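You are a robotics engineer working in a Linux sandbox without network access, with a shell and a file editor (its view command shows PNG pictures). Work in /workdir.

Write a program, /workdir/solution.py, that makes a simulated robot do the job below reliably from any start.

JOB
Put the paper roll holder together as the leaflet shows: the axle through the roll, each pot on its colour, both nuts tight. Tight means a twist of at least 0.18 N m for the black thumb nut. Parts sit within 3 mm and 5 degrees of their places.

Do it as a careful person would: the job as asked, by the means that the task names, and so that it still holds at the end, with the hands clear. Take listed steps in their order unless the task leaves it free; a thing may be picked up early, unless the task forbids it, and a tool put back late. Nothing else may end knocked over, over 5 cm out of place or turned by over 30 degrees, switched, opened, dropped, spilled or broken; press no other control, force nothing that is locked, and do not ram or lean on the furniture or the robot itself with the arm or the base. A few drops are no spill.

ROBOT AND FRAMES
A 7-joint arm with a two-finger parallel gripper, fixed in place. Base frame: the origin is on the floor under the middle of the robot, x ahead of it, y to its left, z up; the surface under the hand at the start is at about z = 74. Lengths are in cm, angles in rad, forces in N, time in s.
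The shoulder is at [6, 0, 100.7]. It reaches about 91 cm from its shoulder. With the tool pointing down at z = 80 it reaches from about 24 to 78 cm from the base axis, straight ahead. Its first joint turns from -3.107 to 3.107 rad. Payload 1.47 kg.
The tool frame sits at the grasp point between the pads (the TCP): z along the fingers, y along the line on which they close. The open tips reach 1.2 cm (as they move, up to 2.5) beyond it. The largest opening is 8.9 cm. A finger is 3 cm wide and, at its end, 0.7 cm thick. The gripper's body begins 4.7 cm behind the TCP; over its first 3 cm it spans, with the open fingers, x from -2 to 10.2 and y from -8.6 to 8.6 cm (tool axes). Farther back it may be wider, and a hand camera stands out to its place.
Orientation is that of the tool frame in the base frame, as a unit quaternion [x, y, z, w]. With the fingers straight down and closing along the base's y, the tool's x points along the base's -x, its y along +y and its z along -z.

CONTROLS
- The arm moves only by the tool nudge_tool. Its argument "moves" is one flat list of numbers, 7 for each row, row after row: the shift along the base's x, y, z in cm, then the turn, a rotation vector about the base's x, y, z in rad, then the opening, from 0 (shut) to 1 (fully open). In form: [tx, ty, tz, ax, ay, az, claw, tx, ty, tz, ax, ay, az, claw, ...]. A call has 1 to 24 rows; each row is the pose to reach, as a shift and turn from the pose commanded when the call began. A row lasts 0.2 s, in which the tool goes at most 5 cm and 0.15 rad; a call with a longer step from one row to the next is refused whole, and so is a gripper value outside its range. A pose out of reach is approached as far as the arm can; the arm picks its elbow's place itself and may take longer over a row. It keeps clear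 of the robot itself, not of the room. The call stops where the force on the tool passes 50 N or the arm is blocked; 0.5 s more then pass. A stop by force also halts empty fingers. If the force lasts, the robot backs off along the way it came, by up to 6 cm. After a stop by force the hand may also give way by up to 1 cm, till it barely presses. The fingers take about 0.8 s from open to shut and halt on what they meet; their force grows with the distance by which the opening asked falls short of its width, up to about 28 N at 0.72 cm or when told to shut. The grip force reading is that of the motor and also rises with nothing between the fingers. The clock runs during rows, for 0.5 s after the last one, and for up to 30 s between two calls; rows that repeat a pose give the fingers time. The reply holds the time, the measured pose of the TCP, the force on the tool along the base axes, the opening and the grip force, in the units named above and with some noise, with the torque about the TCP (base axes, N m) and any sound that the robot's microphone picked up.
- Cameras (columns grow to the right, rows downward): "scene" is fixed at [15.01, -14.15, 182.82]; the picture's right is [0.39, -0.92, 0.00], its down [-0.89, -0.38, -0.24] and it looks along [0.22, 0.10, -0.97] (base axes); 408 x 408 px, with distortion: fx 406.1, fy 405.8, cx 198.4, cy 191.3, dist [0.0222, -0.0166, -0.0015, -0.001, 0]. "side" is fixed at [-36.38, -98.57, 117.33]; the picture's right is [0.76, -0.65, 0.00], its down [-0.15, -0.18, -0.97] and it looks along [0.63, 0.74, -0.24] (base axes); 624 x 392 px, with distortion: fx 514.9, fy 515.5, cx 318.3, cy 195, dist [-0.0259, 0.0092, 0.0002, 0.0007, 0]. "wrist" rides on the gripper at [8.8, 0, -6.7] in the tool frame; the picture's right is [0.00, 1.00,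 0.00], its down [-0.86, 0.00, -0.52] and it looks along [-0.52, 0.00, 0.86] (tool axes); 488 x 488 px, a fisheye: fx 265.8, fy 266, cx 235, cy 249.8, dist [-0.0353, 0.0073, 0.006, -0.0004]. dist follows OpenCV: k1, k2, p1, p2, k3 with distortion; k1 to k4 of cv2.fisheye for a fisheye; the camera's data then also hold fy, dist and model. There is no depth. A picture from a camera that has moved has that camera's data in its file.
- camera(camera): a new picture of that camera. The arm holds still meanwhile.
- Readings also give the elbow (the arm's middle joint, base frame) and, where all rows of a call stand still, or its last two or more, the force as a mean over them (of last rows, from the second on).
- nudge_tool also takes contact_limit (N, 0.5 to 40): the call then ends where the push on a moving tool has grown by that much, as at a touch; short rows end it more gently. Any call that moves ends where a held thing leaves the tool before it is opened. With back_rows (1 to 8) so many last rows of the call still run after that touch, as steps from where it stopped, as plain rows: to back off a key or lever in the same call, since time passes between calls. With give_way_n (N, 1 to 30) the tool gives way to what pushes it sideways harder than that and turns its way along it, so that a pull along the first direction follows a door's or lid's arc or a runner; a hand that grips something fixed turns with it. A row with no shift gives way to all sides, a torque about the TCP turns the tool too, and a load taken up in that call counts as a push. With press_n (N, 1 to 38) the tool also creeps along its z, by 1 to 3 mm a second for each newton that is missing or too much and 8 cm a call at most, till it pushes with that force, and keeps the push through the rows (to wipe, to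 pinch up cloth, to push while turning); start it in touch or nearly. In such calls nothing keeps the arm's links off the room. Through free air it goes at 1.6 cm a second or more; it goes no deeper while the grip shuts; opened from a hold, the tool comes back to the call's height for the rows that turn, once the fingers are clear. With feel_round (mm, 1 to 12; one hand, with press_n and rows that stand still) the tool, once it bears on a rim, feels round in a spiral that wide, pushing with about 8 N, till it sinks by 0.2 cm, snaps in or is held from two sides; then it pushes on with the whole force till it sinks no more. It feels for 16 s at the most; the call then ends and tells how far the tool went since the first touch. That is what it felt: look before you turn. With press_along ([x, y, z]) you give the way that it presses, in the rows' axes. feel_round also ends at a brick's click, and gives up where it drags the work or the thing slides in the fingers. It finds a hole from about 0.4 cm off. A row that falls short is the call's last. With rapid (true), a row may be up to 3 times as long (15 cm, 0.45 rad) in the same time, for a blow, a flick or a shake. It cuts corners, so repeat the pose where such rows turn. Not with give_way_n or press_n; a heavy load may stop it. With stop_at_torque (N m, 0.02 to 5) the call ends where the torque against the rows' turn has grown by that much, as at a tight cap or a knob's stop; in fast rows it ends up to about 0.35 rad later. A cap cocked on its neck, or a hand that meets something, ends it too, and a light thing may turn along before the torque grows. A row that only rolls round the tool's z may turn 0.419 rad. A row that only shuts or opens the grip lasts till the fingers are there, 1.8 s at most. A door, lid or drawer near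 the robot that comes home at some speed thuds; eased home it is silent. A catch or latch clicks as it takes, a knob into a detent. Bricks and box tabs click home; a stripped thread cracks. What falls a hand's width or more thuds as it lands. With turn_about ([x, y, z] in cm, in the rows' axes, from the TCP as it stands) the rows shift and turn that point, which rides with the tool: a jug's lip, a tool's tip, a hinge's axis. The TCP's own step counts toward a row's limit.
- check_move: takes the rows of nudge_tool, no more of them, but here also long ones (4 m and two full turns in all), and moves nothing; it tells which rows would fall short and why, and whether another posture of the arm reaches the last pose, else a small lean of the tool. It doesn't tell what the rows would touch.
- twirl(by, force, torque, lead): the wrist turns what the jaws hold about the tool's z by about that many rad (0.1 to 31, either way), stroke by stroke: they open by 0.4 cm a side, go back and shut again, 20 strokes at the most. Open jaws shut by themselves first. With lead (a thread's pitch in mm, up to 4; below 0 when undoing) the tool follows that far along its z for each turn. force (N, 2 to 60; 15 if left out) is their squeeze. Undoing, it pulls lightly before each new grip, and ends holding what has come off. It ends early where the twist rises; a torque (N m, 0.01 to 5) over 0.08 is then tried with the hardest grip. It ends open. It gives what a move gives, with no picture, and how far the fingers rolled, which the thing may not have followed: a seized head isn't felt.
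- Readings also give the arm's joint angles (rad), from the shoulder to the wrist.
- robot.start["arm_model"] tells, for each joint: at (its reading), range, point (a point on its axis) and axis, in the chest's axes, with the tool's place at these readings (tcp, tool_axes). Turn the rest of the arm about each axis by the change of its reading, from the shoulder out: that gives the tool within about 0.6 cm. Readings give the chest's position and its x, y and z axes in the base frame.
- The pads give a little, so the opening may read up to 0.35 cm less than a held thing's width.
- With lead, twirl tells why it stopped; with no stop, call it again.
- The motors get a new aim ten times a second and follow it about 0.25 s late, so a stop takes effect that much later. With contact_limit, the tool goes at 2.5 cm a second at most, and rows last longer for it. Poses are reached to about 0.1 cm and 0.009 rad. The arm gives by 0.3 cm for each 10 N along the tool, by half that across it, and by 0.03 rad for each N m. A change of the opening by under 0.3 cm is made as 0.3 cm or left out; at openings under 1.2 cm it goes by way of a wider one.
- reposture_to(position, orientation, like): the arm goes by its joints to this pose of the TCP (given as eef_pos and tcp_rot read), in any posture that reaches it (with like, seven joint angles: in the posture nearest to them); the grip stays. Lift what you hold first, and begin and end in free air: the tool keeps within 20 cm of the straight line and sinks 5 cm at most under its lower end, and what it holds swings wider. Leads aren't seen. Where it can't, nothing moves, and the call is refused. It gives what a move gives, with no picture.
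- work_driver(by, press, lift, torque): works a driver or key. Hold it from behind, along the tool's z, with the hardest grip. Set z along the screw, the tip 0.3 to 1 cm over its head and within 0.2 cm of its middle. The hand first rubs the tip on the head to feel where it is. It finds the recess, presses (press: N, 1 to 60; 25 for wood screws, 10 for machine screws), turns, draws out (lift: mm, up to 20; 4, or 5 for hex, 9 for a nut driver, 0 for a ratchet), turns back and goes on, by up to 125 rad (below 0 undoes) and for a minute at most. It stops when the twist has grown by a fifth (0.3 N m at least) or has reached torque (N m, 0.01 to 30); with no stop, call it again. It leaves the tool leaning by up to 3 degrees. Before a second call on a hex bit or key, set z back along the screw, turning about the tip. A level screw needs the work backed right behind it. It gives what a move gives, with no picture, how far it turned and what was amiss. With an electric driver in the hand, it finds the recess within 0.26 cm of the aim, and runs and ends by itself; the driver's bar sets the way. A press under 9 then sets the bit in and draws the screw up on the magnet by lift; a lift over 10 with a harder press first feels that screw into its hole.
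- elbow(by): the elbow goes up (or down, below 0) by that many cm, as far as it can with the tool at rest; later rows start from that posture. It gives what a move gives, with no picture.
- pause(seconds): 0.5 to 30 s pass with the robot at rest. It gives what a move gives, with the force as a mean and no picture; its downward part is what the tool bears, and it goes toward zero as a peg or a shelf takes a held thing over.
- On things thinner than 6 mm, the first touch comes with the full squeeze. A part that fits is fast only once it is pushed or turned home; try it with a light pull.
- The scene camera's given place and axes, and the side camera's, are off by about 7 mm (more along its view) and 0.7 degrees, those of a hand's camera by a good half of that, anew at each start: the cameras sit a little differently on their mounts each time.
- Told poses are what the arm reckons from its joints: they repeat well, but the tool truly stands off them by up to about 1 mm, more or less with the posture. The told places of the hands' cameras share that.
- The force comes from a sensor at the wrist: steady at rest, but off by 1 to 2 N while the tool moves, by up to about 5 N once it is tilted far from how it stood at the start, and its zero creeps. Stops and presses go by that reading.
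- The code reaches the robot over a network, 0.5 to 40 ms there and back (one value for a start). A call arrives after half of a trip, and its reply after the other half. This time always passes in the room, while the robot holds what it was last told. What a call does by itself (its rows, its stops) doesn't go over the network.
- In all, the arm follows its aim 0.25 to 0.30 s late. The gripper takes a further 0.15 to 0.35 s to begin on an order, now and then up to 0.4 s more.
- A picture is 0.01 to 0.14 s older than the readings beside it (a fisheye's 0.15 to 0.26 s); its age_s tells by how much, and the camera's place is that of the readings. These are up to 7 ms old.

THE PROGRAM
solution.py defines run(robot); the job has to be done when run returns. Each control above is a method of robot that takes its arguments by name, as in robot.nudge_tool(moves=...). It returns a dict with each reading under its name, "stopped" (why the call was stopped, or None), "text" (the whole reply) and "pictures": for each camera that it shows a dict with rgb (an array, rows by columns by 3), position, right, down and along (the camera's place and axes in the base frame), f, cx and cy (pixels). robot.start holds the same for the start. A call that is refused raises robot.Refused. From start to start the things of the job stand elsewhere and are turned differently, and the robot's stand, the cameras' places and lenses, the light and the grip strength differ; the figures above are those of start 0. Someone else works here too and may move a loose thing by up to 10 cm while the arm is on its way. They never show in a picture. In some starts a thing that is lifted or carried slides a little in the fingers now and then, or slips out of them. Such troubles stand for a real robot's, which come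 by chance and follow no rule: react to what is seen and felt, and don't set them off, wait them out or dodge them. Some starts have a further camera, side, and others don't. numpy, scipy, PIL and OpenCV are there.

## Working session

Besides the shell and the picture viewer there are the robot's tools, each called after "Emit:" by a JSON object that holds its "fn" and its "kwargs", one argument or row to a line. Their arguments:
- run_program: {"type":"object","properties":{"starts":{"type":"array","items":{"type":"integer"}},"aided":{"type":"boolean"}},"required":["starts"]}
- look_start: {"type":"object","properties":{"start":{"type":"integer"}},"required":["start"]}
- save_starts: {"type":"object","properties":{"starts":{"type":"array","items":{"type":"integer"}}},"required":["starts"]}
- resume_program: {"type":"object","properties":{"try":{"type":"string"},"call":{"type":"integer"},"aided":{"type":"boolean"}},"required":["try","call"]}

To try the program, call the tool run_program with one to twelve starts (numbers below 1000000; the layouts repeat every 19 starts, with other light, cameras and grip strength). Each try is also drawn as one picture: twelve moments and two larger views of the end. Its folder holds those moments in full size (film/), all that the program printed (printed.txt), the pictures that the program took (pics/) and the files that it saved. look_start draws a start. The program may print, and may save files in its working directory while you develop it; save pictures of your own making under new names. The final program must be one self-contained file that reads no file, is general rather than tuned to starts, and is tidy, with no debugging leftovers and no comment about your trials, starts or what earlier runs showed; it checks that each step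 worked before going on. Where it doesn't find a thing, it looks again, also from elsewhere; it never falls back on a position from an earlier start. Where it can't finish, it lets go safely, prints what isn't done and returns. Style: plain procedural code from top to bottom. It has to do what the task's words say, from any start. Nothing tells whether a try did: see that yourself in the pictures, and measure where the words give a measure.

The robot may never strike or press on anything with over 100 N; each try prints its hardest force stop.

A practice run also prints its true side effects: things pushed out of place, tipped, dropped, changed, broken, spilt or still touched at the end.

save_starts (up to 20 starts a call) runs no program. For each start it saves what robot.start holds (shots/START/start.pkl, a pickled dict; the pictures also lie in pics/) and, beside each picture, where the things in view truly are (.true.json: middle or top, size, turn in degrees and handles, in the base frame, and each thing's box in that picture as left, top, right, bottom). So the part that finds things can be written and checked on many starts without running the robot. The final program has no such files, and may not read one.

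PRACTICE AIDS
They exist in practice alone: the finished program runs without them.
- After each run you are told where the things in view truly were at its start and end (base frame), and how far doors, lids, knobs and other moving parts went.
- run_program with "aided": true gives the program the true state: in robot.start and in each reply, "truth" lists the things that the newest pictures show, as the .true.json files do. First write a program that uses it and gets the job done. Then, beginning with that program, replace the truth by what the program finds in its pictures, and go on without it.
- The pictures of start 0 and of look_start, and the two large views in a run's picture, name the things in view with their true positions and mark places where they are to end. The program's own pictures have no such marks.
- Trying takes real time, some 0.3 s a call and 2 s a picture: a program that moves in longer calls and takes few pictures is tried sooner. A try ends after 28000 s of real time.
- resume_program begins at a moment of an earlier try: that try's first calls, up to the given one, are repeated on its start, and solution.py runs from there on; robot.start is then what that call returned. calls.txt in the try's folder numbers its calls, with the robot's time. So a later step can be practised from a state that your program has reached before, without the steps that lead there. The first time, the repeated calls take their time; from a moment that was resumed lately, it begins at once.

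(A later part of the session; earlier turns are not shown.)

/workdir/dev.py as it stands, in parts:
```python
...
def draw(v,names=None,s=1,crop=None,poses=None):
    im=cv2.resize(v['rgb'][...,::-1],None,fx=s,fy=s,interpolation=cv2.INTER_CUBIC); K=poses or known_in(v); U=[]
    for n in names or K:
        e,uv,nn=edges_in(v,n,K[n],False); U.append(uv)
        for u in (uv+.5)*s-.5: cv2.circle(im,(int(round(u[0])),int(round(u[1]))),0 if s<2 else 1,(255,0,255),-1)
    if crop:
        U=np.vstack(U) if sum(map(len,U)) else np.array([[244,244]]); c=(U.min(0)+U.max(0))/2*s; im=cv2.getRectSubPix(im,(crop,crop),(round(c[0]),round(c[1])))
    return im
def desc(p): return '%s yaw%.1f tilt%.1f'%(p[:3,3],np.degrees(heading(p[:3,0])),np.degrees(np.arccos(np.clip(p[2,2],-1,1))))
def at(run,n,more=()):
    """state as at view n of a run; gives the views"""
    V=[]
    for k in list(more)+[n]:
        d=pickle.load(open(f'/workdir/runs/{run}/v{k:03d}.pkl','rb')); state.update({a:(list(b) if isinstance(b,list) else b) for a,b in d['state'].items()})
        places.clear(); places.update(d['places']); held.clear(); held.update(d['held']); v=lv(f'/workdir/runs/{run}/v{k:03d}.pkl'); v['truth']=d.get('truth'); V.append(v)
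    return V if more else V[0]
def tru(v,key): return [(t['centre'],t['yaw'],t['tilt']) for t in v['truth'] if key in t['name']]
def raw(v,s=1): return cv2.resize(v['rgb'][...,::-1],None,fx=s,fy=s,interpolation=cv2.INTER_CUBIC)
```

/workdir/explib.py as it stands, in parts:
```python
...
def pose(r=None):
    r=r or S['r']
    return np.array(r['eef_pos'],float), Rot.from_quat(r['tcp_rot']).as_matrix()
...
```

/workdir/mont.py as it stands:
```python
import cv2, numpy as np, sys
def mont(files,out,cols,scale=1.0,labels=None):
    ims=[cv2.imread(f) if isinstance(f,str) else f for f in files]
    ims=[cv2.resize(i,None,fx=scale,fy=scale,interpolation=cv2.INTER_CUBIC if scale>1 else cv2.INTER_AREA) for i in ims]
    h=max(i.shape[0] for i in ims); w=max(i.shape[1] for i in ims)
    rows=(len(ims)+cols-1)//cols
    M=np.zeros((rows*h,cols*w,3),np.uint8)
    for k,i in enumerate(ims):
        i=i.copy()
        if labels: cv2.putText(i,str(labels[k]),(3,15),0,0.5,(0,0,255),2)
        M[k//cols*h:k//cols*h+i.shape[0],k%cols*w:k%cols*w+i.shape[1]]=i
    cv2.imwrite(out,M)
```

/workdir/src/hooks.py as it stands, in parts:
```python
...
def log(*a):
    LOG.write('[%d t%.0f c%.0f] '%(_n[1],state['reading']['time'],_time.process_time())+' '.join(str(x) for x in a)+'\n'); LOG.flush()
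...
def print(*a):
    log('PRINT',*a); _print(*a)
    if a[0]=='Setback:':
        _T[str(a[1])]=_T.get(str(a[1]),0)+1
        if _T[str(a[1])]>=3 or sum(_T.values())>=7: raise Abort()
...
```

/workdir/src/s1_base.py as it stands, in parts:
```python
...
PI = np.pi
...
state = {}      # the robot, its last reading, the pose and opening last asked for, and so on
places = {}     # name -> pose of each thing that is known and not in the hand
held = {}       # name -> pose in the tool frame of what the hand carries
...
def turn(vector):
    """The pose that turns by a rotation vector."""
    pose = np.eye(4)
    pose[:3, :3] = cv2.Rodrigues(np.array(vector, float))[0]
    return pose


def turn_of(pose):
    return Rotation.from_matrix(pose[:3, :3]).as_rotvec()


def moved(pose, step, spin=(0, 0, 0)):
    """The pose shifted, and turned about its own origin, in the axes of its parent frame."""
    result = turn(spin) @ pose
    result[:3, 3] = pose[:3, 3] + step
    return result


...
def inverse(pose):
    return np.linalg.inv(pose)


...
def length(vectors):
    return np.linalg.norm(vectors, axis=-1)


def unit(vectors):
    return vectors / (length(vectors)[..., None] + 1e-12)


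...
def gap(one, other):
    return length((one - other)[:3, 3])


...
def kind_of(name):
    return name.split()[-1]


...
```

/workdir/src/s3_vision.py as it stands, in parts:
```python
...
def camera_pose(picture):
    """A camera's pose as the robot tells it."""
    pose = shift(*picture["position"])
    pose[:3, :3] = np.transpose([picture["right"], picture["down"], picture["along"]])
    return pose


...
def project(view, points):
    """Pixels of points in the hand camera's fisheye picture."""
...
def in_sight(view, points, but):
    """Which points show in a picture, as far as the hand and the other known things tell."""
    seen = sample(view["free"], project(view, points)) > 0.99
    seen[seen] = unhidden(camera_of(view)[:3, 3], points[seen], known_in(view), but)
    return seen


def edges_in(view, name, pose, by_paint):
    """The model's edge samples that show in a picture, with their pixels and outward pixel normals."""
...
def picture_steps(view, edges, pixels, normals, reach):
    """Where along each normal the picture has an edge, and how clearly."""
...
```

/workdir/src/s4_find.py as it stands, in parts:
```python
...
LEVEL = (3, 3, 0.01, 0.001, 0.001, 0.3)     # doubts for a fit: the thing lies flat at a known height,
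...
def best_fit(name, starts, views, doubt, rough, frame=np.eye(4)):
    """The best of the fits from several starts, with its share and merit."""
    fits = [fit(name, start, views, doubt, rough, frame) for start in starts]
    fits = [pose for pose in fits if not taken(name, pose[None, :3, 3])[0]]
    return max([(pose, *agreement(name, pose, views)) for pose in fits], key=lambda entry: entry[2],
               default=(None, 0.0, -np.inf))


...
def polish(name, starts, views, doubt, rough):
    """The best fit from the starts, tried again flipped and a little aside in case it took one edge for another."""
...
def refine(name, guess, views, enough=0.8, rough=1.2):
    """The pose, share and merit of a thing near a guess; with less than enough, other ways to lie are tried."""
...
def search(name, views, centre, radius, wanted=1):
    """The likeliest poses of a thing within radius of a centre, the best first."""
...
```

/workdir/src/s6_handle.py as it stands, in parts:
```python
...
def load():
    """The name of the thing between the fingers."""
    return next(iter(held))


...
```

View /workdir/v/a.png

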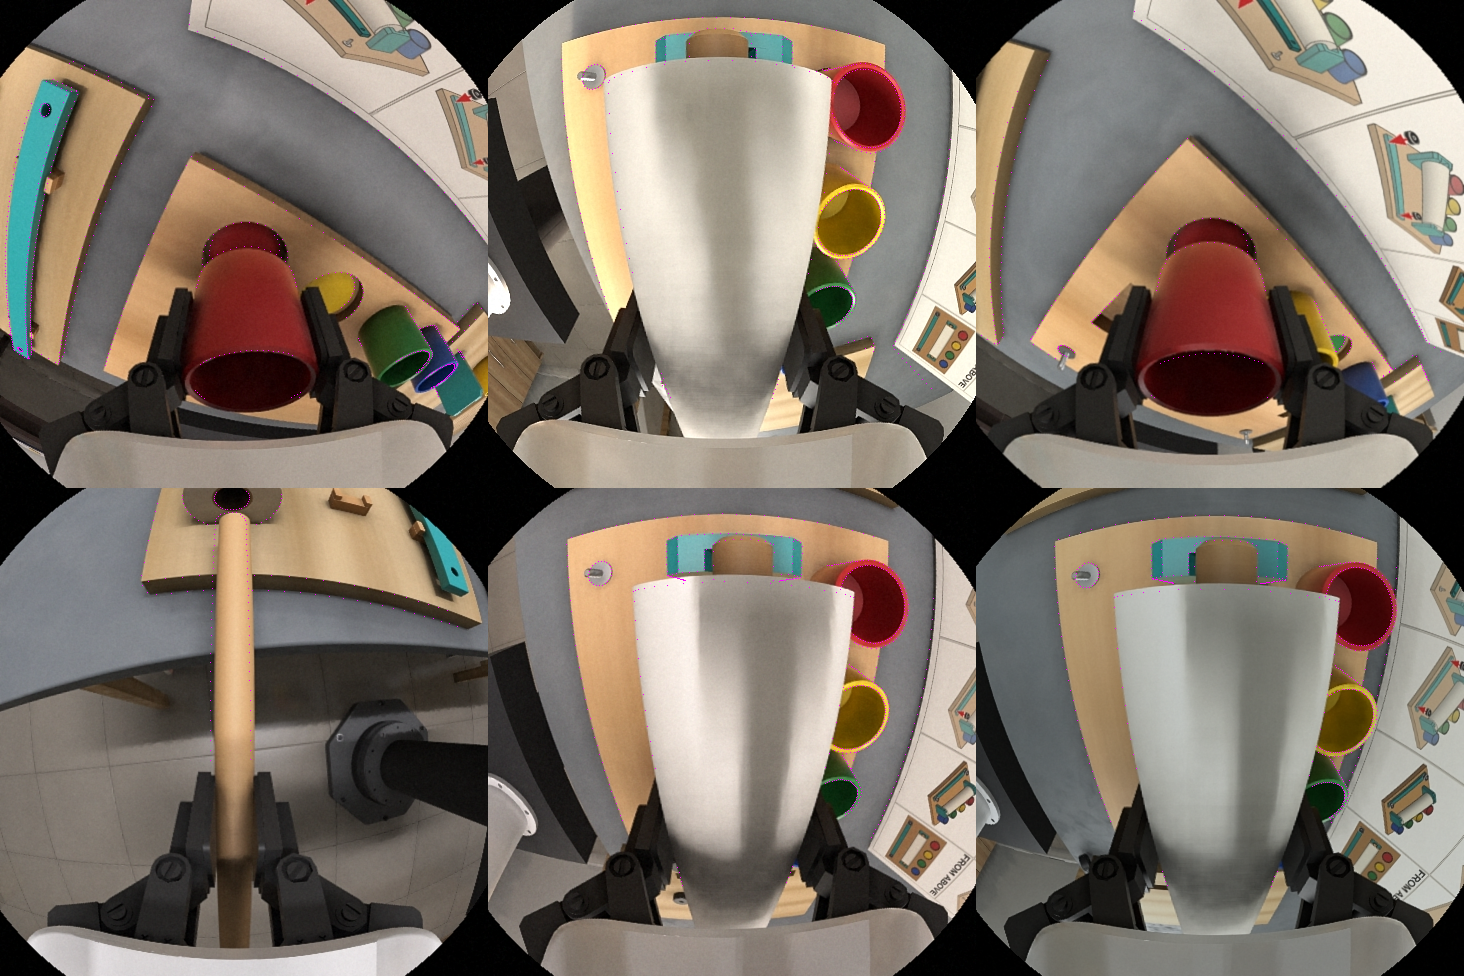

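```bash
cd /workdir; cat > t13.py <<'E'
from dev import *
v=at('016_start38',84)
p=v['tool']@held['axle']; print(held['axle'], tru(v,'axle'), desc(p))
a=draw(v,['axle'],s=4)[:1200,800:1100]; b=raw(v,4)[:1200,800:1100]
starts = [moved(p, 0.15 * v['tool'][:3, :3] @ aside) for aside in (0 * X, X, Z, -X, -Z)]
same = best_fit('axle', starts, [v], (0.1, 0.03, 0.1, 0.003, 0.015, 0.003), 0, v['tool']); print(desc(same[0]),same[1:])
c=draw(v,['axle'],s=4,poses={'axle':same[0]})[:1200,800:1100]
e,px,nn=edges_in(v,'axle',same[0],False); off,cl=picture_steps(v,e,px,nn,4)
for k in np.argsort(px[:,1]+1000*(nn[:,0]>0)): print('(%.0f %.0f %.1f %.1f)'%(*px[k],off[k],cl[k]),end=' ')
mont([a,b,c],'v/a.png',3)
E
OMP_NUM_THREADS=1 python3 t13.py
```

```text
[[ 0.87  0.    0.5   2.25]
 [ 0.   -1.    0.   -0.  ]
 [ 0.5  -0.   -0.87  2.9 ]
 [ 0.    0.    0.    1.  ]] [([16.7, 52.6, 78.0], -7.0, 1)] [16.75 52.57 77.81] yaw-6.6 tilt0.2
[16.84 52.51 77.67] yaw-6.9 tilt0.2 (np.float64(0.45735243095162964), np.float64(0.551432321372225))
(230 25 0.2 1.0) (226 25 -0.3 1.0) (223 27 -0.7 1.0) (220 29 -1.0 1.0) (218 31 -1.4 1.0) (217 33 -1.4 1.0) (217 37 -3.1 1.0) (217 41 -1.3 1.0) (217 46 -1.3 1.0) (216 52 -1.3 1.0) (216 57 -1.2 1.0) (216 62 -0.6 1.0) (216 68 -0.8 1.0) (215 74 -0.9 1.0) (215 80 -1.0 1.0) (215 86 -1.8 1.0) (214 93 -1.5 1.0) (214 100 -1.5 1.0) (214 107 -1.9 1.0) (214 114 -2.1 1.0) (213 122 -2.3 1.0) (213 130 -2.5 1.0) (213 138 -2.7 1.0) (213 146 -3.0 1.0) (213 155 -2.9 1.0) (212 164 -2.6 1.0) (212 173 -1.8 1.0) (212 182 -1.9 1.0) (212 191 -1.9 1.0) (212 201 -2.1 1.0) (212 210 -2.1 1.0) (212 220 -2.1 1.0) (212 230 -2.1 1.0) (212 239 -2.2 1.0) (212 249 -1.2 1.0) (212 259 -2.4 1.0) (212 269 -2.4 1.0) (214 396 0.4 1.0) (234 25 0.3 1.0) (238 25 0.8 1.0) (242 27 1.1 1.0) (244 28 1.4 1.0) (246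 31 1.8 1.0) (247 33 2.1 1.0) (248 37 1.9 1.0) (248 41 0.7 1.0) (248 46 0.5 1.0) (248 51 0.6 1.0) (248 57 0.2 1.0) (248 62 0.7 1.0) (249 68 0.5 1.0) (249 74 0.4 1.0) (249 80 0.3 1.0) (249 86 2.4 1.0) (249 93 2.5 1.0) (249 100 2.6 1.0) (250 107 2.6 1.0) (250 114 2.4 1.0) (250 122 2.5 1.0) (250 130 2.6 1.0) (250 138 2.6 1.0) (250 146 2.6 1.0) (250 155 2.7 1.0) (251 163 3.1 1.0) (251 172 3.1 1.0) (251 182 3.1 1.0) (251 191 3.0 1.0) (251 200 3.1 1.0) (251 210 3.1 1.0) (251 220 3.1 1.0) (251 230 3.1 1.0) (251 239 2.9 1.0) (251 249 3.2 1.0) (251 259 3.1 1.0) (251 269 3.2 1.0) 
```

View /workdir/v/a.png

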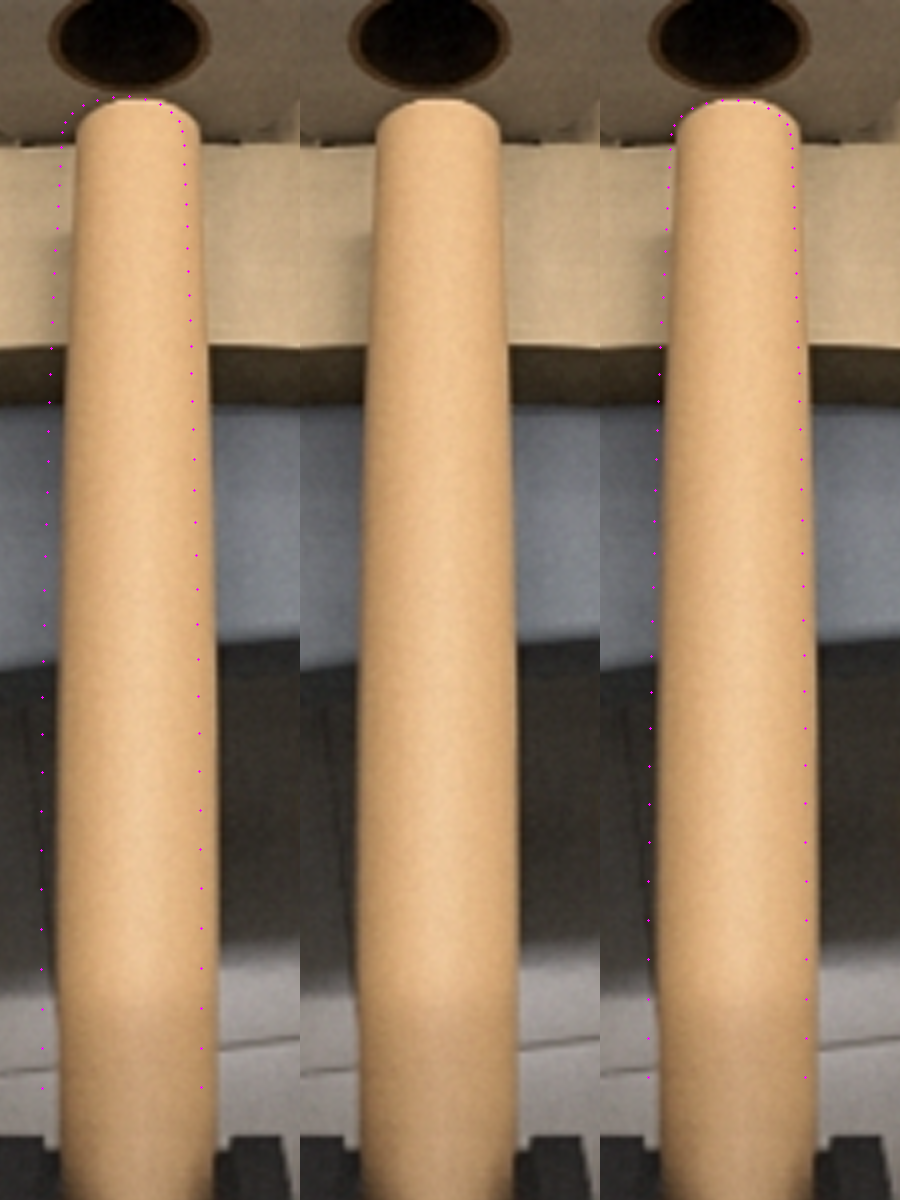

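```bash
cd /workdir; cat > t14.py <<'E'
from dev import *
import re
for run in sys.argv[1:]:
    out={}
    for f in sorted(glob.glob(f'runs/{run}/v*.pkl')):
        d=pickle.load(open(f,'rb'))
        if not d['held']: continue
        n=next(iter(d['held']))
        if len(out.get(kind_of(n),[]))>=4: continue
        v=at(run,int(f[-7:-4])); tool=v['tool']; pose=tool@held[n]
        starts=[moved(pose,0.15*tool[:3,:3]@a) for a in (0*X,X,Z,-X,-Z,Y,-Y)]
        b=best_fit(n,starts,[v],(0.2,0.3,0.2,0.003,0.015,0.003),0,tool)
        out.setdefault(kind_of(n),[]).append('%s%.2f'%((inverse(tool)@b[0]-held[n])[:3,3],b[1]))
    print(run,'mount',state['mount'][:3,3],turn_of(state['mount'])*57.3,'table %.2f'%state['table'])
    for k in out: print('   ',k,*out[k])
E
OMP_NUM_THREADS=1 python3 t14.py 016_start{38,39,40,41} > o1.txt & OMP_NUM_THREADS=1 python3 t14.py 016_start{43,46,47,50} > o2.txt; wait; cat o1.txt o2.txt
```

```text
016_start38 mount [ 0.15 -0.03  1.03] [-0.2  -0.2   0.14] table 73.83
    pot [-0.08  0.12  0.04]0.84 [-0.14  0.13  0.03]0.76 [-0.18  0.1  -0.03]0.80 [0.06 0.13 0.05]0.99
    cheek [-0.    0.13 -0.11]0.83 [ 0.09  0.01 -0.29]0.78 [-0.04  0.15 -0.09]0.87 [ 0.02  0.08 -0.04]0.51
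    axle [ 0.01  0.11 -0.06]0.97 [-0.06  0.17 -0.15]0.97 [ 0.1   0.02 -0.11]0.75 [ 0.15  0.04 -0.06]0.72
016_start39 mount [0.14 0.13 0.55] [-0.69  0.27 -0.08] table 73.93
    pot [-0.01  0.1  -0.09]0.96 [-0.12 -0.01 -0.09]1.00 [0.   0.03 0.01]1.00 [ 0.2   0.05 -0.05]1.00
    cheek [ 0.02 -0.01 -0.1 ]0.91 [-0.04  0.01 -0.1 ]0.90 [-0.04  0.06 -0.03]0.97 [-0.2   0.03 -0.08]0.88
    axle [-0.02  0.02 -0.07]1.00 [-0.02  0.04 -0.03]1.00 [ 0.15  0.01 -0.  ]1.00
    roll [-0.02  0.03 -0.07]1.00 [ 0.04 -0.08 -0.06]0.99 [ 0.03 -0.06 -0.04]0.96 [ 0.12  0.06 -0.08]0.98
016_start40 mount [-0.05 -0.09 -0.11] [-0.27 -0.43 -0.09] table 73.94
    pot [0.04 0.14 0.02]0.73 [0.26 0.09 0.02]0.43 [-0.08  0.04 -0.07]1.00 [-0.09  0.11 -0.09]0.99
    cheek [-0.02  0.07 -0.08]0.88 [-0.13  0.17 -0.1 ]0.87 [-0.06  0.21  0.09]0.52 [-0.14  0.14 -0.01]0.86
    axle [-0.01  0.1  -0.18]1.00 [-0.02  0.1  -0.01]0.98 [-0.11  0.11 -0.06]0.98
    roll [0.01 0.07 0.06]0.95 [ 0.17  0.08 -0.  ]0.65 [0.19 0.06 0.02]0.69 [ 0.2   0.07 -0.01]0.71
016_start41 mount [-0.33 -0.42  0.32] [-0.56 -0.23 -0.21] table 73.93
    pot [-0.07 -0.06 -0.  ]0.98 [ 0.05 -0.04 -0.02]1.00 [-0.09 -0.02 -0.03]0.95 [ 0.03 -0.05 -0.03]0.97
    cheek [ 0.01 -0.07  0.19]0.76 [ 0.01 -0.11  0.17]0.76 [-0.02 -0.01  0.04]0.96 [ 0.05  0.11 -0.07]0.87
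    axle [ 0.01 -0.09  0.01]0.98 [-0.03 -0.05  0.08]0.99 [ 0.01 -0.07  0.13]0.91
    roll [-0.02 -0.05 -0.03]1.00 [0.09 0.   0.  ]1.00 [ 0.09 -0.   -0.  ]0.98
016_start43 mount [-0.09  0.03  0.23] [-0.5  -0.34 -0.07] table 73.91
    pot [-0.09  0.03 -0.02]0.98 [-0.1   0.05 -0.05]1.00 [ 0.02  0.02 -0.01]0.99 [ 0.02  0.02 -0.04]1.00
    cheek [-0.04  0.06 -0.09]0.91 [-0.01  0.04 -0.09]0.94 [ 0.01 -0.05 -0.05]0.95 [ 0.09  0.06 -0.08]0.92
    axle [0.02 0.01 0.08]0.99 [-0.02  0.08 -0.12]1.00 [-0.13  0.09 -0.04]1.00
    roll [-0.04  0.09 -0.08]1.00 [-0.05  0.04 -0.06]1.00 [-0.09  0.02 -0.07]1.00
016_start46 mount [0.04 0.04 0.9 ] [ 0.11  0.3  -0.14] table 73.95
    pot [-0.08  0.02 -0.04]0.99 [-0.    0.01 -0.06]1.00 [-0.01  0.08 -0.02]0.98 [ 0.01  0.   -0.03]0.99
    cheek [-0.05  0.02  0.07]0.84 [-0.    0.02  0.02]0.82 [-0.05  0.03 -0.03]0.78 [-0.21 -0.01 -0.07]0.72
    axle [ 0.04  0.03 -0.13]0.98 [-0.32  0.02  0.06]0.96 [-0.23  0.03  0.15]0.94 [-0.16 -0.01  0.13]0.97
    roll [ 0.01 -0.01 -0.09]0.98 [ 0.1  -0.04 -0.06]1.00 [ 0.09 -0.04 -0.07]1.00 [ 0.14  0.1  -0.06]0.97
016_start47 mount [-0.52 -0.24  0.19] [-0.35  0.16  0.22] table 73.88
    pot [-0.06  0.02 -0.  ]0.97 [-0.03  0.01 -0.01]1.00 [-0.11  0.02 -0.02]0.90 [-0.03  0.   -0.03]0.91
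    cheek [-0.02 -0.02 -0.06]0.89 [ 0.04 -0.03 -0.08]0.88 [-0.    0.04 -0.08]0.86 [-0.11 -0.01  0.24]0.88
    axle [ 0.05 -0.   -0.06]0.96 [ 0.02  0.02 -0.13]0.96 [-0.01  0.01  0.01]0.95
    roll [ 0.01 -0.   -0.07]0.98 [ 0.15 -0.05 -0.07]0.98 [ 0.12 -0.01 -0.05]0.97 [0.01 0.   0.13]1.00
016_start50 mount [-0.05 -0.08  1.06] [-0.23  0.09  0.04] table 73.95
    pot [ 0.24  0.04 -0.09]0.56 [ 0.15 -0.04 -0.36]0.52 [ 0.16 -0.04 -0.11]0.50 [ 0.16  0.13 -0.04]0.49
```

```bash
cd /workdir; cat > t15.py <<'E'
from dev import *
import re
KEY={'cheek':'cheek','bar':'guide bar','roll':'drawing','axle':'axle','nut':'nut'}
R={}
for run in sys.argv[1:]:
    L=open(f'runs/{run}/log.txt').read().split('\n'); last=None
    for k,l in enumerate(L):
        m=re.search(r'view v(\d+)',l)
        if m: last=int(m.group(1))
        if 'brought' in l and ('pot' in l or 'cheek' in l):
            v=at(run,last)
            if not held: continue
            n=load(); tool=v['tool']; pose=tool@held[n]
            if gap(pose,places['base'])>16: continue
            T=tru(v,n.split()[0]+' crayon' if 'pot' in n else KEY[kind_of(n)]); B=tru(v,'holder base')
            if not T or not B: continue
            t=np.array(min(T,key=lambda t:length(t[0]-pose[:3,3]))[0])
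            starts=[moved(pose,0.15*tool[:3,:3]@a) for a in (0*X,X,Z,-X,-Z,Y,-Y)]
            b0=best_fit('base',[places['base']],[v],(0.3,0.3,0.003,0.001,0.001,0.015),0)[0]
            eb=(b0[:3,3]-B[0][0])
            res=[pose]+[best_fit(n,starts,[v],d,0,tool)[0] for d in ((0.01,0.15,0.01,0.003,0.003,0.003),(0.15,0.15,0.01,0.003,0.003,0.003),(0.15,0.15,0.15,0.003,0.015,0.003))]
            E=[tool[:3,:3].T@((p[:3,3]-t-eb)*(1,1,0)) for p in res]
            short=[x for x in L[k:k+8] if 'lower short' in x]
            print(run[-2:],n,*[e[:2] for e in E],short[0][-5:] if short else '')
            R.setdefault(kind_of(n),[]).append([e[:2] for e in E])
for k in R: print(k,'median abs',np.median(abs(np.array(R[k])),axis=0).ravel(),'rms',np.sqrt(np.mean(np.clip(np.array(R[k]),-.3,.3)**2,axis=0)).ravel())
E
OMP_NUM_THREADS=1 python3 t15.py 016_start{38,39,40,41} > o1.txt & OMP_NUM_THREADS=1 python3 t15.py 016_start{43,46,47,50} > o2.txt; wait; cat o1.txt o2.txt
```

```text
38 yellow pot [-0.4  -0.11] [-0.41 -0.17] [-0.59 -0.03] [-0.57 -0.02] -0.14
38 yellow pot [-0.04 -0.05] [-0.    0.02] [-0.    0.03] [0.01 0.02]  0.02
38 blue pot [ 0.11 -0.16] [-0.04 -0.05] [-0.05 -0.05] [-0.02 -0.04]  0.11
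38 green pot [ 0.   -0.14] [-0.15 -0.02] [-0.13 -0.01] [-0.12 -0.01]  0.07
38 red pot [ 0.1  -0.17] [-0.06 -0.06] [-0.07 -0.05] [-0.06 -0.06]  0.05
38 second cheek [-0.29  0.04] [-0.14  0.06] [-0.04  0.06] [-0.23  0.04]  0.56
38 first cheek [-0.1  -0.05] [-0.09  0.02] [-0.08  0.02] [-0.09  0.02]  0.03
39 red pot [0.13 0.03] [-0.03  0.02] [0.06 0.01] [0.01 0.02] -0.14
39 red pot [-0.04 -0.12] [ 0.   -0.07] [ 0.01 -0.07] [-0.01 -0.07] -0.04
39 blue pot [ 0.02 -0.15] [ 0.01 -0.09] [-0.05 -0.1 ] [ 0.   -0.09]  0.02
39 green pot [-0.08 -0.01] [-0.08 -0.03] [-0.09 -0.03] [-0.06 -0.03]  0.49
39 yellow pot [-0.04  0.08] [-0.18  0.08] [-0.12  0.04] [-0.06  0.04]  0.00
39 second cheek [-0.01  0.01] [-0.16  0.02] [-0.11  0.02] [-0.06  0.02] -0.03
39 first cheek [0.22 0.05] [0.22 0.07] [-0.04  0.08] [0.05 0.08]  1.22
40 green pot [-0.1  -0.14] [-0.16 -0.08] [-0.04 -0.11] [-0.03 -0.08] -0.06
40 yellow pot [ 0.04 -0.18] [-0.12 -0.1 ] [-0.13 -0.07] [-0.06 -0.07]  0.43
40 red pot [ 0.03 -0.08] [-0.11 -0.02] [-0.06  0.  ] [-0.04  0.01]  0.06
40 blue pot [ 0.03 -0.11] [ 0.02 -0.  ] [-0.03  0.01] [-0.06  0.  ]  0.03
40 second cheek [ 0.66 -0.14] [0.66 0.07] [0.7  0.07] [0.63 0.07]  0.03
40 second cheek [ 0.11 -0.15] [-0.04  0.03] [-0.05  0.03] [-0.04  0.03]  1.34
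40 second cheek [ 0.2  -0.16] [ 0.19 -0.04] [ 0.07 -0.03] [ 0.06 -0.03]  1.56
40 first cheek [0.12 0.06] [-0.03  0.03] [-0.06  0.03] [-0.05  0.03]  1.17
40 first cheek [ 0.03 -0.02] [ 0.03 -0.01] [ 0.03 -0.01] [ 0.01 -0.02]  0.11
40 first cheek [ 0.02 -0.01] [ 0.13 -0.04] [-0.16 -0.04] [-0.1  -0.04]  1.03
41 blue pot [-0.08  0.02] [-0.08 -0.02] [-0.05 -0.02] [-0.03 -0.02]  0.50
41 red pot [-0.19  0.1 ] [-0.19  0.05] [-0.18  0.05] [-0.16  0.05]  0.50
41 green pot [-0.15  0.08] [-0.15  0.03] [-0.13  0.04] [-0.13  0.04]  0.52
41 yellow pot [-0.08  0.08] [-0.07  0.03] [-0.16  0.06] [-0.09  0.04]  0.12
41 second cheek [-0.07  0.1 ] [-0.07  0.09] [-0.06  0.09] [-0.09  0.1 ]  1.28
41 first cheek [-0.08  0.06] [-0.08 -0.02] [-0.09 -0.02] [-0.05 -0.02]  1.28
pot median abs [0.08 0.1  0.08 0.04 0.07 0.04 0.06 0.04] rms [0.11 0.11 0.12 0.07 0.12 0.05 0.1  0.05]
cheek median abs [0.1  0.06 0.11 0.03 0.07 0.03 0.06 0.03] rms [0.16 0.09 0.15 0.05 0.12 0.05 0.12 0.05]
43 blue pot [ 0.04 -0.11] [-0.11 -0.07] [-0.09 -0.07] [-0.06 -0.06]  0.05
43 red pot [-0.14 -0.01] [-0.14  0.  ] [-0.14  0.  ] [-0.12  0.01]  0.47
43 yellow pot [-0.02 -0.15] [-0.16 -0.06] [-0.12 -0.05] [-0.13 -0.05]  0.58
43 green pot [ 0.02 -0.02] [-0.12  0.04] [-0.1   0.04] [-0.09  0.04]  0.07
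43 first cheek [-0.08  0.  ] [-0.23  0.05] [-0.16  0.05] [-0.09  0.05]  1.22
43 second cheek [-0.14 -0.02] [-0.14  0.04] [-0.14  0.04] [-0.06  0.04]  1.26
46 blue pot [-0.06 -0.02] [-0.07 -0.01] [-0.11 -0.01] [-0.08 -0.01]  0.02
46 yellow pot [-0.07 -0.08] [-0.07 -0.08] [-0.07 -0.08] [-0.05 -0.08]  0.08
46 green pot [-0.11 -0.06] [-0.11 -0.07] [-0.14 -0.08] [-0.11 -0.08]  0.50
46 red pot [-0.01 -0.01] [-0.01 -0.04] [ 0.01 -0.04] [-0.02 -0.04]  0.08
46 second cheek [ 0.   -0.08] [ 0.   -0.06] [ 0.01 -0.06] [ 0.   -0.06]  1.26
46 first cheek [0.19 0.05] [0.05 0.04] [-0.04  0.04] [-0.01  0.04] -0.04
47 blue pot [0.01 0.02] [0.   0.03] [-0.03  0.03] [-0.02  0.03]  0.56
47 green pot [-0.17  0.04] [-0.31  0.09] [-0.27  0.07] [-0.2   0.03]  0.06
47 yellow pot [-0.17 -0.  ] [-0.02 -0.05] [-0.01 -0.05] [-0.02 -0.05]  0.86
47 yellow pot [-0.51 -0.08] [-0.36 -0.1 ] [-0.34 -0.08] [-0.34 -0.11]  0.90
47 yellow pot [-0.14  0.04] [ 0.01 -0.01] [ 0.04 -0.01] [ 0.01 -0.01]  0.91
47 yellow pot [-0.12  0.07] [-0.12  0.04] [-0.11  0.04] [-0.11  0.03]  0.07
47 red pot [-0.13  0.14] [-0.12  0.07] [-0.09  0.07] [-0.11  0.08]  0.54
47 first cheek [-0.09  0.07] [-0.09  0.05] [-0.03  0.04] [-0.05  0.05]  1.19
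47 second cheek [0.06 0.07] [0.06 0.05] [0.08 0.04] [-0.03  0.05]  0.38
47 second cheek [0.13 0.04] [ 0.13 -0.  ] [0.04 0.  ] [0.03 0.01]  1.68
47 second cheek [-0.09 -0.01] [-0.09 -0.02] [-0.16 -0.01] [-0.14 -0.01]  0.34
50 yellow pot [0.   0.02] [0.04 0.03] [0.04 0.03] [-0.1   0.02]  0.19
50 blue pot [-0.08  0.09] [-0.01  0.08] [-0.05  0.08] [-0.05  0.08]  0.42
50 red pot [-0.18  0.07] [-0.18 -0.01] [-0.16 -0.01] [-0.16 -0.01]  0.50
50 green pot [-0.16  0.1 ] [-0.15  0.01] [-0.12  0.03] [-0.14  0.03]  0.53
pot median abs [0.11 0.06 0.11 0.04 0.1  0.04 0.1  0.04] rms [0.13 0.07 0.14 0.06 0.13 0.05 0.12 0.05]
cheek median abs [0.09 0.04 0.09 0.04 0.06 0.04 0.04 0.04] rms [0.11 0.05 0.12 0.04 0.1  0.04 0.07 0.04]
```

```bash
cd /workdir; for s in 38 39 40 41 43 46 47 50; do grep -m2 "contact_limit" runs/016_start$s/log.txt | tail -1 | cut -c1-130; grep -m1 'survey base' runs/016_start$s/log.txt; done; grep -v '^   \. ' runs/016_start50/log.txt | cut -c1-150 | head -90
```

```text
   . 76 nudge_tool {'contact_limit': 3} t85 [41.47 14.01 78.55] F[ 0.2 -0.1  0.3] M[0.04 0.03 0.01] w0.00 j-1.57 stopped in row 14
[89 t118 c111] survey base [41.48 14.02 76.13] yaw-2.4 tilt0.2
   . 37 nudge_tool {'contact_limit': 3} t47 [42.16  2.54 78.65] F[ 0.  -0.2  1. ] M[0.03 0.   0.  ] w0.00 j-1.57 stopped in row 13
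[51 t80 c113] survey base [42.11  2.57 76.23] yaw-97.1 tilt0.0
   . 36 nudge_tool {'contact_limit': 3} t52 [32.39 45.59 78.66] F[0.1 0.2 0.6] M[-0.06  0.02  0.  ] w0.00 j-1.55 stopped in row 16
[49 t86 c105] survey base [32.39 45.59 76.24] yaw52.9 tilt0.2
   . 36 nudge_tool {'contact_limit': 3} t49 [46.26 11.43 78.65] F[-0.3 -0.4  0.5] M[ 0.07 -0.03  0.01] w0.00 j-1.60 stopped in row
[49 t80 c95] survey base [46.31 11.43 76.23] yaw-90.6 tilt0.1
   . 37 nudge_tool {'contact_limit': 3} t48 [43.37  7.24 78.63] F[0.1 0.  0.5] M[0.01 0.02 0.  ] w0.00 j-1.58 stopped in row 13: t
[51 t83 c96] survey base [43.39  7.22 76.21] yaw87.6 tilt0.2
   . 36 nudge_tool {'contact_limit': 3} t46 [49.26 13.07 78.67] F[0.  0.1 0.2] M[-0.02 -0.01  0.  ] w0.00 j-1.57 stopped in row 13
[49 t76 c117] survey base [49.31 13.03 76.25] yaw-96.3 tilt0.1
   . 36 nudge_tool {'contact_limit': 3} t44 [41.29 13.57 78.6 ] F[-0.4 -0.2  0.4] M[ 0.02 -0.03  0.  ] w0.00 j-1.57 stopped in row
[49 t75 c101] survey base [41.29 13.57 76.18] yaw-90.0 tilt0.1
   . 35 nudge_tool {'contact_limit': 3} t51 [31.55 49.82 78.67] F[-0.1 -0.1  0.4] M[ 0.01 -0.01  0.  ] w0.00 j-1.54 stopped in row
[48 t82 c104] survey base [31.54 49.8  76.25] yaw-45.8 tilt0.1
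[48 t82 c104] survey base [31.54 49.8  76.25] yaw-45.8 tilt0.1
[48 t82 c104] survey leaflet [49.9  70.62 74.74] yaw46.6 tilt0.0
[48 t82 c104] survey bar [14.08 66.84 76.97] yaw51.7 tilt0.0
[48 t82 c104] survey roll [ 2.1  76.13 78.05] yaw51.7 tilt0.0
[48 t82 c104] survey roll board [ 7.78 71.75 75.75] yaw51.8 tilt0.0
[48 t82 c104] survey axle [ 8.3  71.1  77.55] yaw51.8 tilt0.0
[48 t82 c104] survey parts board [53.76 22.08 75.76] yaw44.4 tilt0.0
[48 t82 c104] survey red pot [59.9  11.97 78.56] yaw-64.1 tilt0.0
[48 t82 c104] survey yellow pot [68.08 38.68 76.46] yaw40.0 tilt90.0
[48 t82 c104] survey green pot [54.88 21.9  78.57] yaw102.3 tilt0.0
[48 t82 c104] survey blue pot [71.52 29.33 77.55] yaw44.1 tilt27.4
[48 t82 c104] survey first cheek [52.79 31.66 78.87] yaw-45.6 tilt0.0
[48 t82 c104] survey second cheek [44.93 23.97 78.87] yaw-46.1 tilt0.0
[48 t82 c104] survey first nut [63.33 17.89 76.41] yaw32.3 tilt0.0
[48 t82 c104] survey second nut [41.89 30.43 75.33] yaw-42.3 tilt90.0
[48 t82 c104] ==== STEP yellow pot
[57 t122 c108] measure yellow pot True 0.72 [68.12 38.68 76.46] yaw-139.2 tilt90.0 ERR[-0.08 -0.02 -0.04] y130.0 t90
[57 t122 c109] pick yellow pot 5.0 [-0.69 -0.    1.5 ] [67.1  37.79 77.41] hd-139 lean30
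[71 t146 c111]   slid? 0.54 0.71
[71 t146 c111]  regauge yellow pot [-0.69 -0.    1.5 ] ERR[-0.04  0.02  0.01] y131.0 t90
[77 t157 c113]   slid? 0.46 0.64
[77 t157 c113]  regauge yellow pot [-0.69 -0.    1.5 ] ERR[-0.01  0.01  0.08] y-110.0 t180
[77 t157 c113]  recheck base False [31.54 49.8  76.25] yaw-45.8 tilt0.1 ERR[-0.16  0.    0.15] y-46.0 t0
[86 t169 c114] measure base True 0.93 [31.51 49.8  76.26] yaw-45.8 tilt0.1 ERR[-0.19  0.    0.16] y-46.0 t0
[91 t176 c116]   slid? 0.46 0.65
[91 t176 c116]  regauge yellow pot [-0.69 -0.    1.5 ] ERR[-0.    0.04  0.13] y-110.0 t179
[91 t176 c116]  recheck base False [31.51 49.8  76.26] yaw-45.8 tilt0.1 ERR[-0.19  0.    0.16] y-46.0 t0
[100 t188 c117] measure base True 0.92 [31.52 49.8  76.26] yaw-45.8 tilt0.1 ERR[-0.18  0.    0.16] y-46.0 t0
[105 t195 c118]   slid? 0.48 0.65
[105 t195 c118]  regauge yellow pot [-0.69 -0.    1.5 ] ERR[-0.05  0.05  0.15] y-110.0 t179
[105 t195 c118]  recheck base True [31.64 49.86 76.26] yaw-45.8 tilt0.1 ERR[-0.06  0.06  0.16] y-46.0 t0
[106 t198 c118] brought yellow pot [34.16 56.85 79.4 ] hd59 lean60
[108 t202 c118] lower short 0.19
[108 t202 c118] sink True
[108 t202 c118] release
[110 t205 c118] ==== STEP yellow pot
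[119 t216 c119]  recheck base True [31.52 49.81 76.26] yaw-45.9 tilt0.1 ERR[-0.18  0.01  0.16] y-46.0 t0
[119 t216 c123] measure yellow pot True 0.79 [34.61 57.63 77.96] yaw-82.3 tilt180.0 ERR[-0.09 -0.07 -0.14] y-110.0 t180
[119 t216 c123] rearrange yellow pot
[119 t216 c124] PRINT Setback: there is no room to take hold of the yellow pot
[119 t216 c124] free_hand
[119 t216 c124] ==== STEP blue pot
[130 t235 c131] measure blue pot True 0.68 [71.8  29.38 77.53] yaw44.6 tilt27.5 ERR[ 0.1  -0.02  0.03] y151.0 t26
[130 t235 c131] pick blue pot 5.0 [-0.57 -0.    0.87] [71.99 29.58 78.53] hd45 lean18
[143 t257 c132]  regauge blue pot [-0.57 -0.    0.87] ERR[-0.11 -0.07  0.01] y151.0 t26
[149 t262 c133]   slid? 0.75 0.86
[149 t262 c133]  regauge blue pot [-0.57 -0.    0.87] ERR[-0.1  -0.11 -0.06] y152.0 t1
[149 t262 c133]  recheck base True [31.62 49.84 76.26] yaw-45.8 tilt0.1 ERR[-0.08  0.04  0.16] y-46.0 t0
[150 t265 c133] brought blue pot [44.24 47.46 79.05] hd44 lean45
[152 t268 c133] lower short 0.42
[153 t286 c133] sink True
[153 t286 c133] release
[155 t289 c133] ==== STEP blue pot
[163 t298 c134]  recheck base True [31.52 49.51 76.26] yaw-46.6 tilt0.1 ERR[-0.08  0.01  0.16] y-47.0 t0
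[163 t298 c134] measure blue pot True 0.84 [44.25 47.16 78.08] yaw-60.8 tilt0.0 ERR[-0.05 -0.04 -0.02] y152.0 t0
[163 t298 c134] DONE blue pot
[163 t298 c134] ==== STEP red pot
[171 t312 c136] measure red pot True 0.81 [59.9  12.02 78.57] yaw43.6 tilt0.0 ERR[-0.1   0.02 -0.03] y-8.0 t0
[171 t312 c136] pick red pot 5.0 [ 0.  -0.   1.1] [59.9  12.02 79.67] hd14 lean0
[183 t326 c136]  regauge red pot [ 0.  -0.   1.1] ERR[-0.17  0.03 -0.02] y-8.0 t0
[189 t334 c137]  regauge red pot [ 0.  -0.   1.1] ERR[ 0.03 -0.11 -0.04] y82.0 t0
[189 t334 c137]  recheck base True [31.52 49.55 76.26] yaw-46.7 tilt0.1 ERR[-0.08  0.05  0.16] y-47.0 t0
[190 t336 c137] brought red pot [29.85 62.41 79.15] hd103 lean0
[192 t339 c137] lower short 0.50
[193 t354 c137] sink True
[193 t354 c137] release
[195 t357 c137] ==== STEP red pot
[202 t364 c137]  recheck base True [31.52 49.45 76.26] yaw-46.6 tilt0.1 ERR[-0.08  0.05  0.16] y-47.0 t0
[202 t364 c140] measure red pot True 0.80 [29.86 62.35 78.09] yaw-91.6 tilt0.0 ERR[-0.04 -0.05 -0.01] y81.0 t0
[202 t364 c140] DONE red pot
[202 t364 c140] ==== STEP green pot
[209 t375 c145] measure green pot True 0.79 [54.89 21.92 78.57] yaw-126.7 tilt0.0 ERR[-0.11  0.02 -0.03] y-30.0 t0
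[209 t375 c145] pick green pot 5.0 [ 0.  -0.   1.1] [54.89 21.92 79.67] hd23 lean0
[221 t393 c145]  regauge green pot [ 0.  -0.   1.1] ERR[-0.21 -0.02 -0.05] y-29.0 t0
[227 t399 c146]  regauge green pot [ 0.  -0.   1.1] ERR[ 0.03 -0.13 -0.04] y36.0 t0
[227 t399 c146]  recheck base True [31.54 49.43 76.26] yaw-46.6 tilt0.1 ERR[-0.06  0.03  0.16] y-47.0 t0
[228 t400 c146] brought green pot [39.47 52.1  79.14] hd88 lean0
[230 t404 c146] lower short 0.53
[231 t411 c146] sink True
[231 t411 c146] release
[233 t414 c146] ==== STEP green pot
[240 t421 c146]  recheck base True [31.52 49.43 76.26] yaw-46.6 tilt0.1 ERR[-0.08  0.03  0.16] y-47.0 t0
[240 t421 c149] measure green pot True 0.72 [39.37 52.13 78.11] yaw-18.8 tilt0.0 ERR[-0.13 -0.07  0.01] y37.0 t0
[240 t421 c149] DONE green pot
[240 t421 c149] ==== STEP yellow pot
[246 t430 c150]  recheck base True [31.52 49.44 76.26] yaw-46.6 tilt0.1 ERR[-0.08  0.04  0.16] y-47.0 t0
[246 t430 c150] measure yellow pot True 0.89 [34.67 57.31 77.9 ] yaw18.6 tilt180.0 ERR[-0.03  0.01 -0.2 ] y-111.0 t180
[246 t430 c150] rearrange yellow pot
[246 t430 c151] PRINT Setback: there is no room to take hold of the yellow pot
[246 t430 c151] free_hand
```

```bash
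cd /workdir; grep -E 'view v' runs/016_start50/log.txt | sed -n 9,20p | tr '\n' ' '; cat > t13.py <<'E'
from dev import *
V=at('016_start50',13,[12]); n='yellow pot'; g=places[n]
r=refine(n,g,V); print(desc(r[0]),r[1:])
for f in (np.eye(4),turn(PI*X)):
    b=polish(n,[r[0]@f],V,LEVEL,0); b=best_fit(n,[r[0]@f],V,LEVEL,0); print(b[0][:3,2],b[1:])
ims=[draw(v,[n],s=3,crop=420,poses={n:r[0]}) for v in V]
for k in (14,15,16):
    v=at('016_start50',k); ims.append(draw(v,[n],s=2,crop=420))
mont(ims,'v/a.png',3)
E
OMP_NUM_THREADS=1 python3 t13.py
```

```text
   . 29 view v008    . 41 view v009    . 45 view v010    . 48 view v011    . 52 view v012    . 57 view v013    . 64 view v014    . 71 view v015    . 77 view v016    . 82 view v017    . 86 view v018    . 91 view v019 [68.12 38.68 76.46] yaw-139.3 tilt90.0 (np.float64(0.7215157608597366), np.float64(68.4219717366536))
[-0.76 -0.65  0.  ] (np.float64(0.7218596791045746), np.float64(68.50863913435279))
[ 0.76  0.65 -0.  ] (np.float64(0.6441906637241995), np.float64(48.93604725849826))
```

View /workdir/v/a.png

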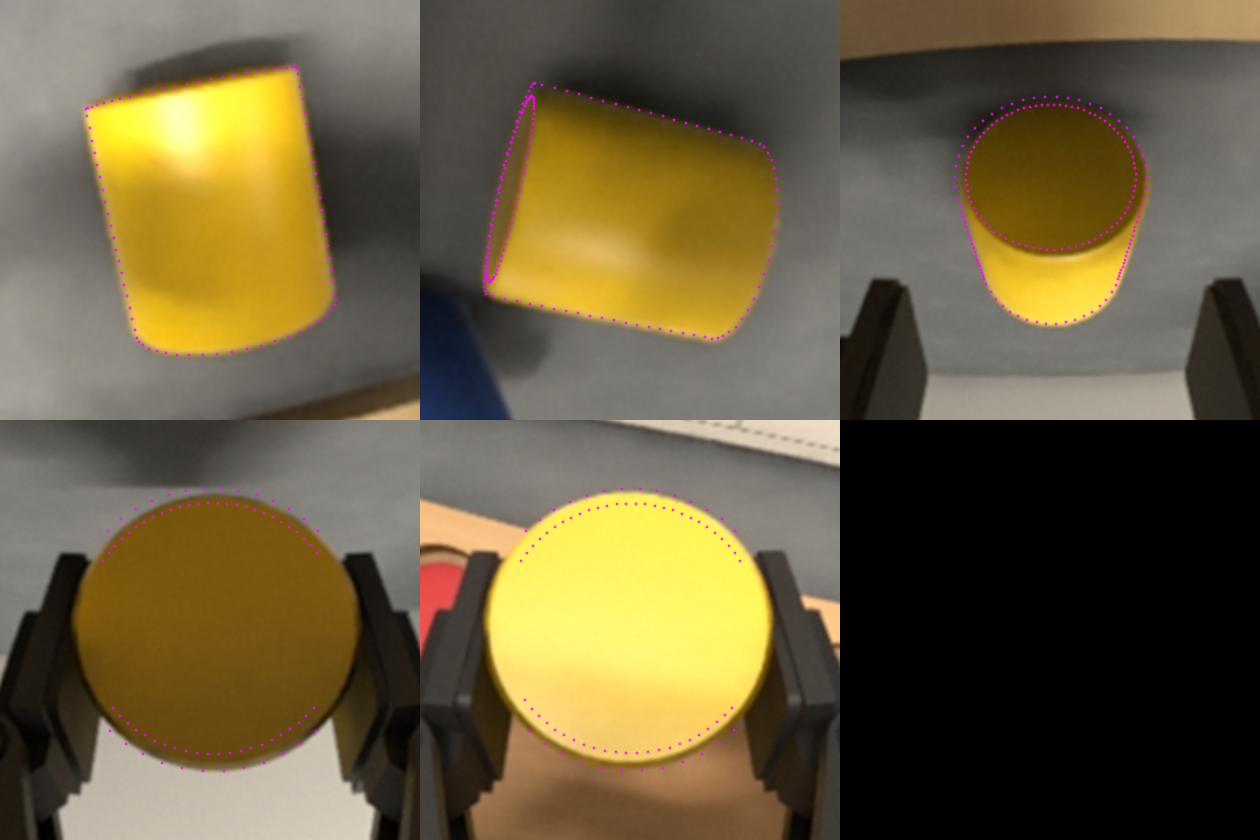

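```bash
cd /workdir; cat t5.py | head -40; cat > t16.py <<'E'
from dev import *
ims=[];lab=[]
for run in sorted(glob.glob('runs/01[56]_*')):
    run=run[5:]
    for f in sorted(glob.glob(f'runs/{run}/v*.pkl'))[9:]:
        d=pickle.load(open(f,'rb'))
        for n,p in d['places'].items():
            if 'pot' in n and abs(p[2,2])<0.5:
                cam=camera_pose(d['pictures']['wrist']); s=cam[:3,3]-p[:3,3]
                if length(s)<27 and abs(unit(s)@p[:3,2])>0.45:
                    v=at(run,int(f[-7:-4]))
                    if in_sight(v,p[None,:3,3],[n])[0]:
                        c=project(v,p[:3,3]); ims.append(cv2.resize(cv2.getRectSubPix(raw(v),(130,130),tuple(map(float,c))),None,fx=1.6,fy=1.6,interpolation=cv2.INTER_CUBIC)); lab.append('%s %s %.1f'%(run[-2:],f[-7:-4],unit(s)@p[:3,2]))
print(len(ims)); mont(ims[:42],'v/a.png',7,labels=lab)
E
OMP_NUM_THREADS=1 python3 t16.py
```

```text
from t4 import *
NAME={'guide':'bar','drawing':'roll','axle':'axle','cheek':'first cheek','nut':'first nut'}
def name_of(t):
    return t.split()[0]+' pot' if 'pot' in t else [v for k,v in NAME.items() if k in t][0]
def true_places(T):
    P={}; k={'cheek':0,'nut':0}
    for t in T:
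        n=t['name']; p=shift(*t['centre'])@turn(np.radians(t['yaw'])*Z)
        if 'pot' in n: P[name_of(n)]=p
        elif 'cheek' in n: P[CHEEKS[k['cheek']]]=p@turn(PI/2*Z)*1; P[CHEEKS[k['cheek']]]=p; k['cheek']+=1
        elif 'thumb' in n: P[NUTS[k['nut']]]=p; k['nut']+=1
        elif any(q in n for q in('guide','drawing','axle')): P[name_of(n)]=p
    return P
if __name__=='__main__':
  kinds=sys.argv[1].split(','); ims=[]; rng=np.random.default_rng(0)
  for s in sys.argv[2:]:
    V,T=load('013_start'+s); P=true_places(T); places.update(P); pl=pickle.load(open(f'v/places{s}.pkl','rb'))
    for b in SUPPORTS[1:]: places[b]=pl[b]
    for n,p in P.items():
        if kind_of(n) not in kinds: continue
        vs=[v for v in V if not isinstance(v['tag'],str) and length(np.array(v['tag'][1])-p[:3,3])<.2]
        t0=time.time(); g=moved(p,rng.normal(0,.4,3)); r=refine(n,g,vs,0.85); e,tx=err(T,n,r[0])
        print(s,'%-12s'%n,tx,'%.2f'%r[1],r[0][:3,3]-p[:3,3],'%.1fs'%(time.time()-t0)); 
        if e>0.2 or r[1]<0.65: ims+=[draw(v,[n],2,240,{n:r[0]}) for v in vs]
  if ims: mont(ims[:24],'v/a.png',6)
10
```

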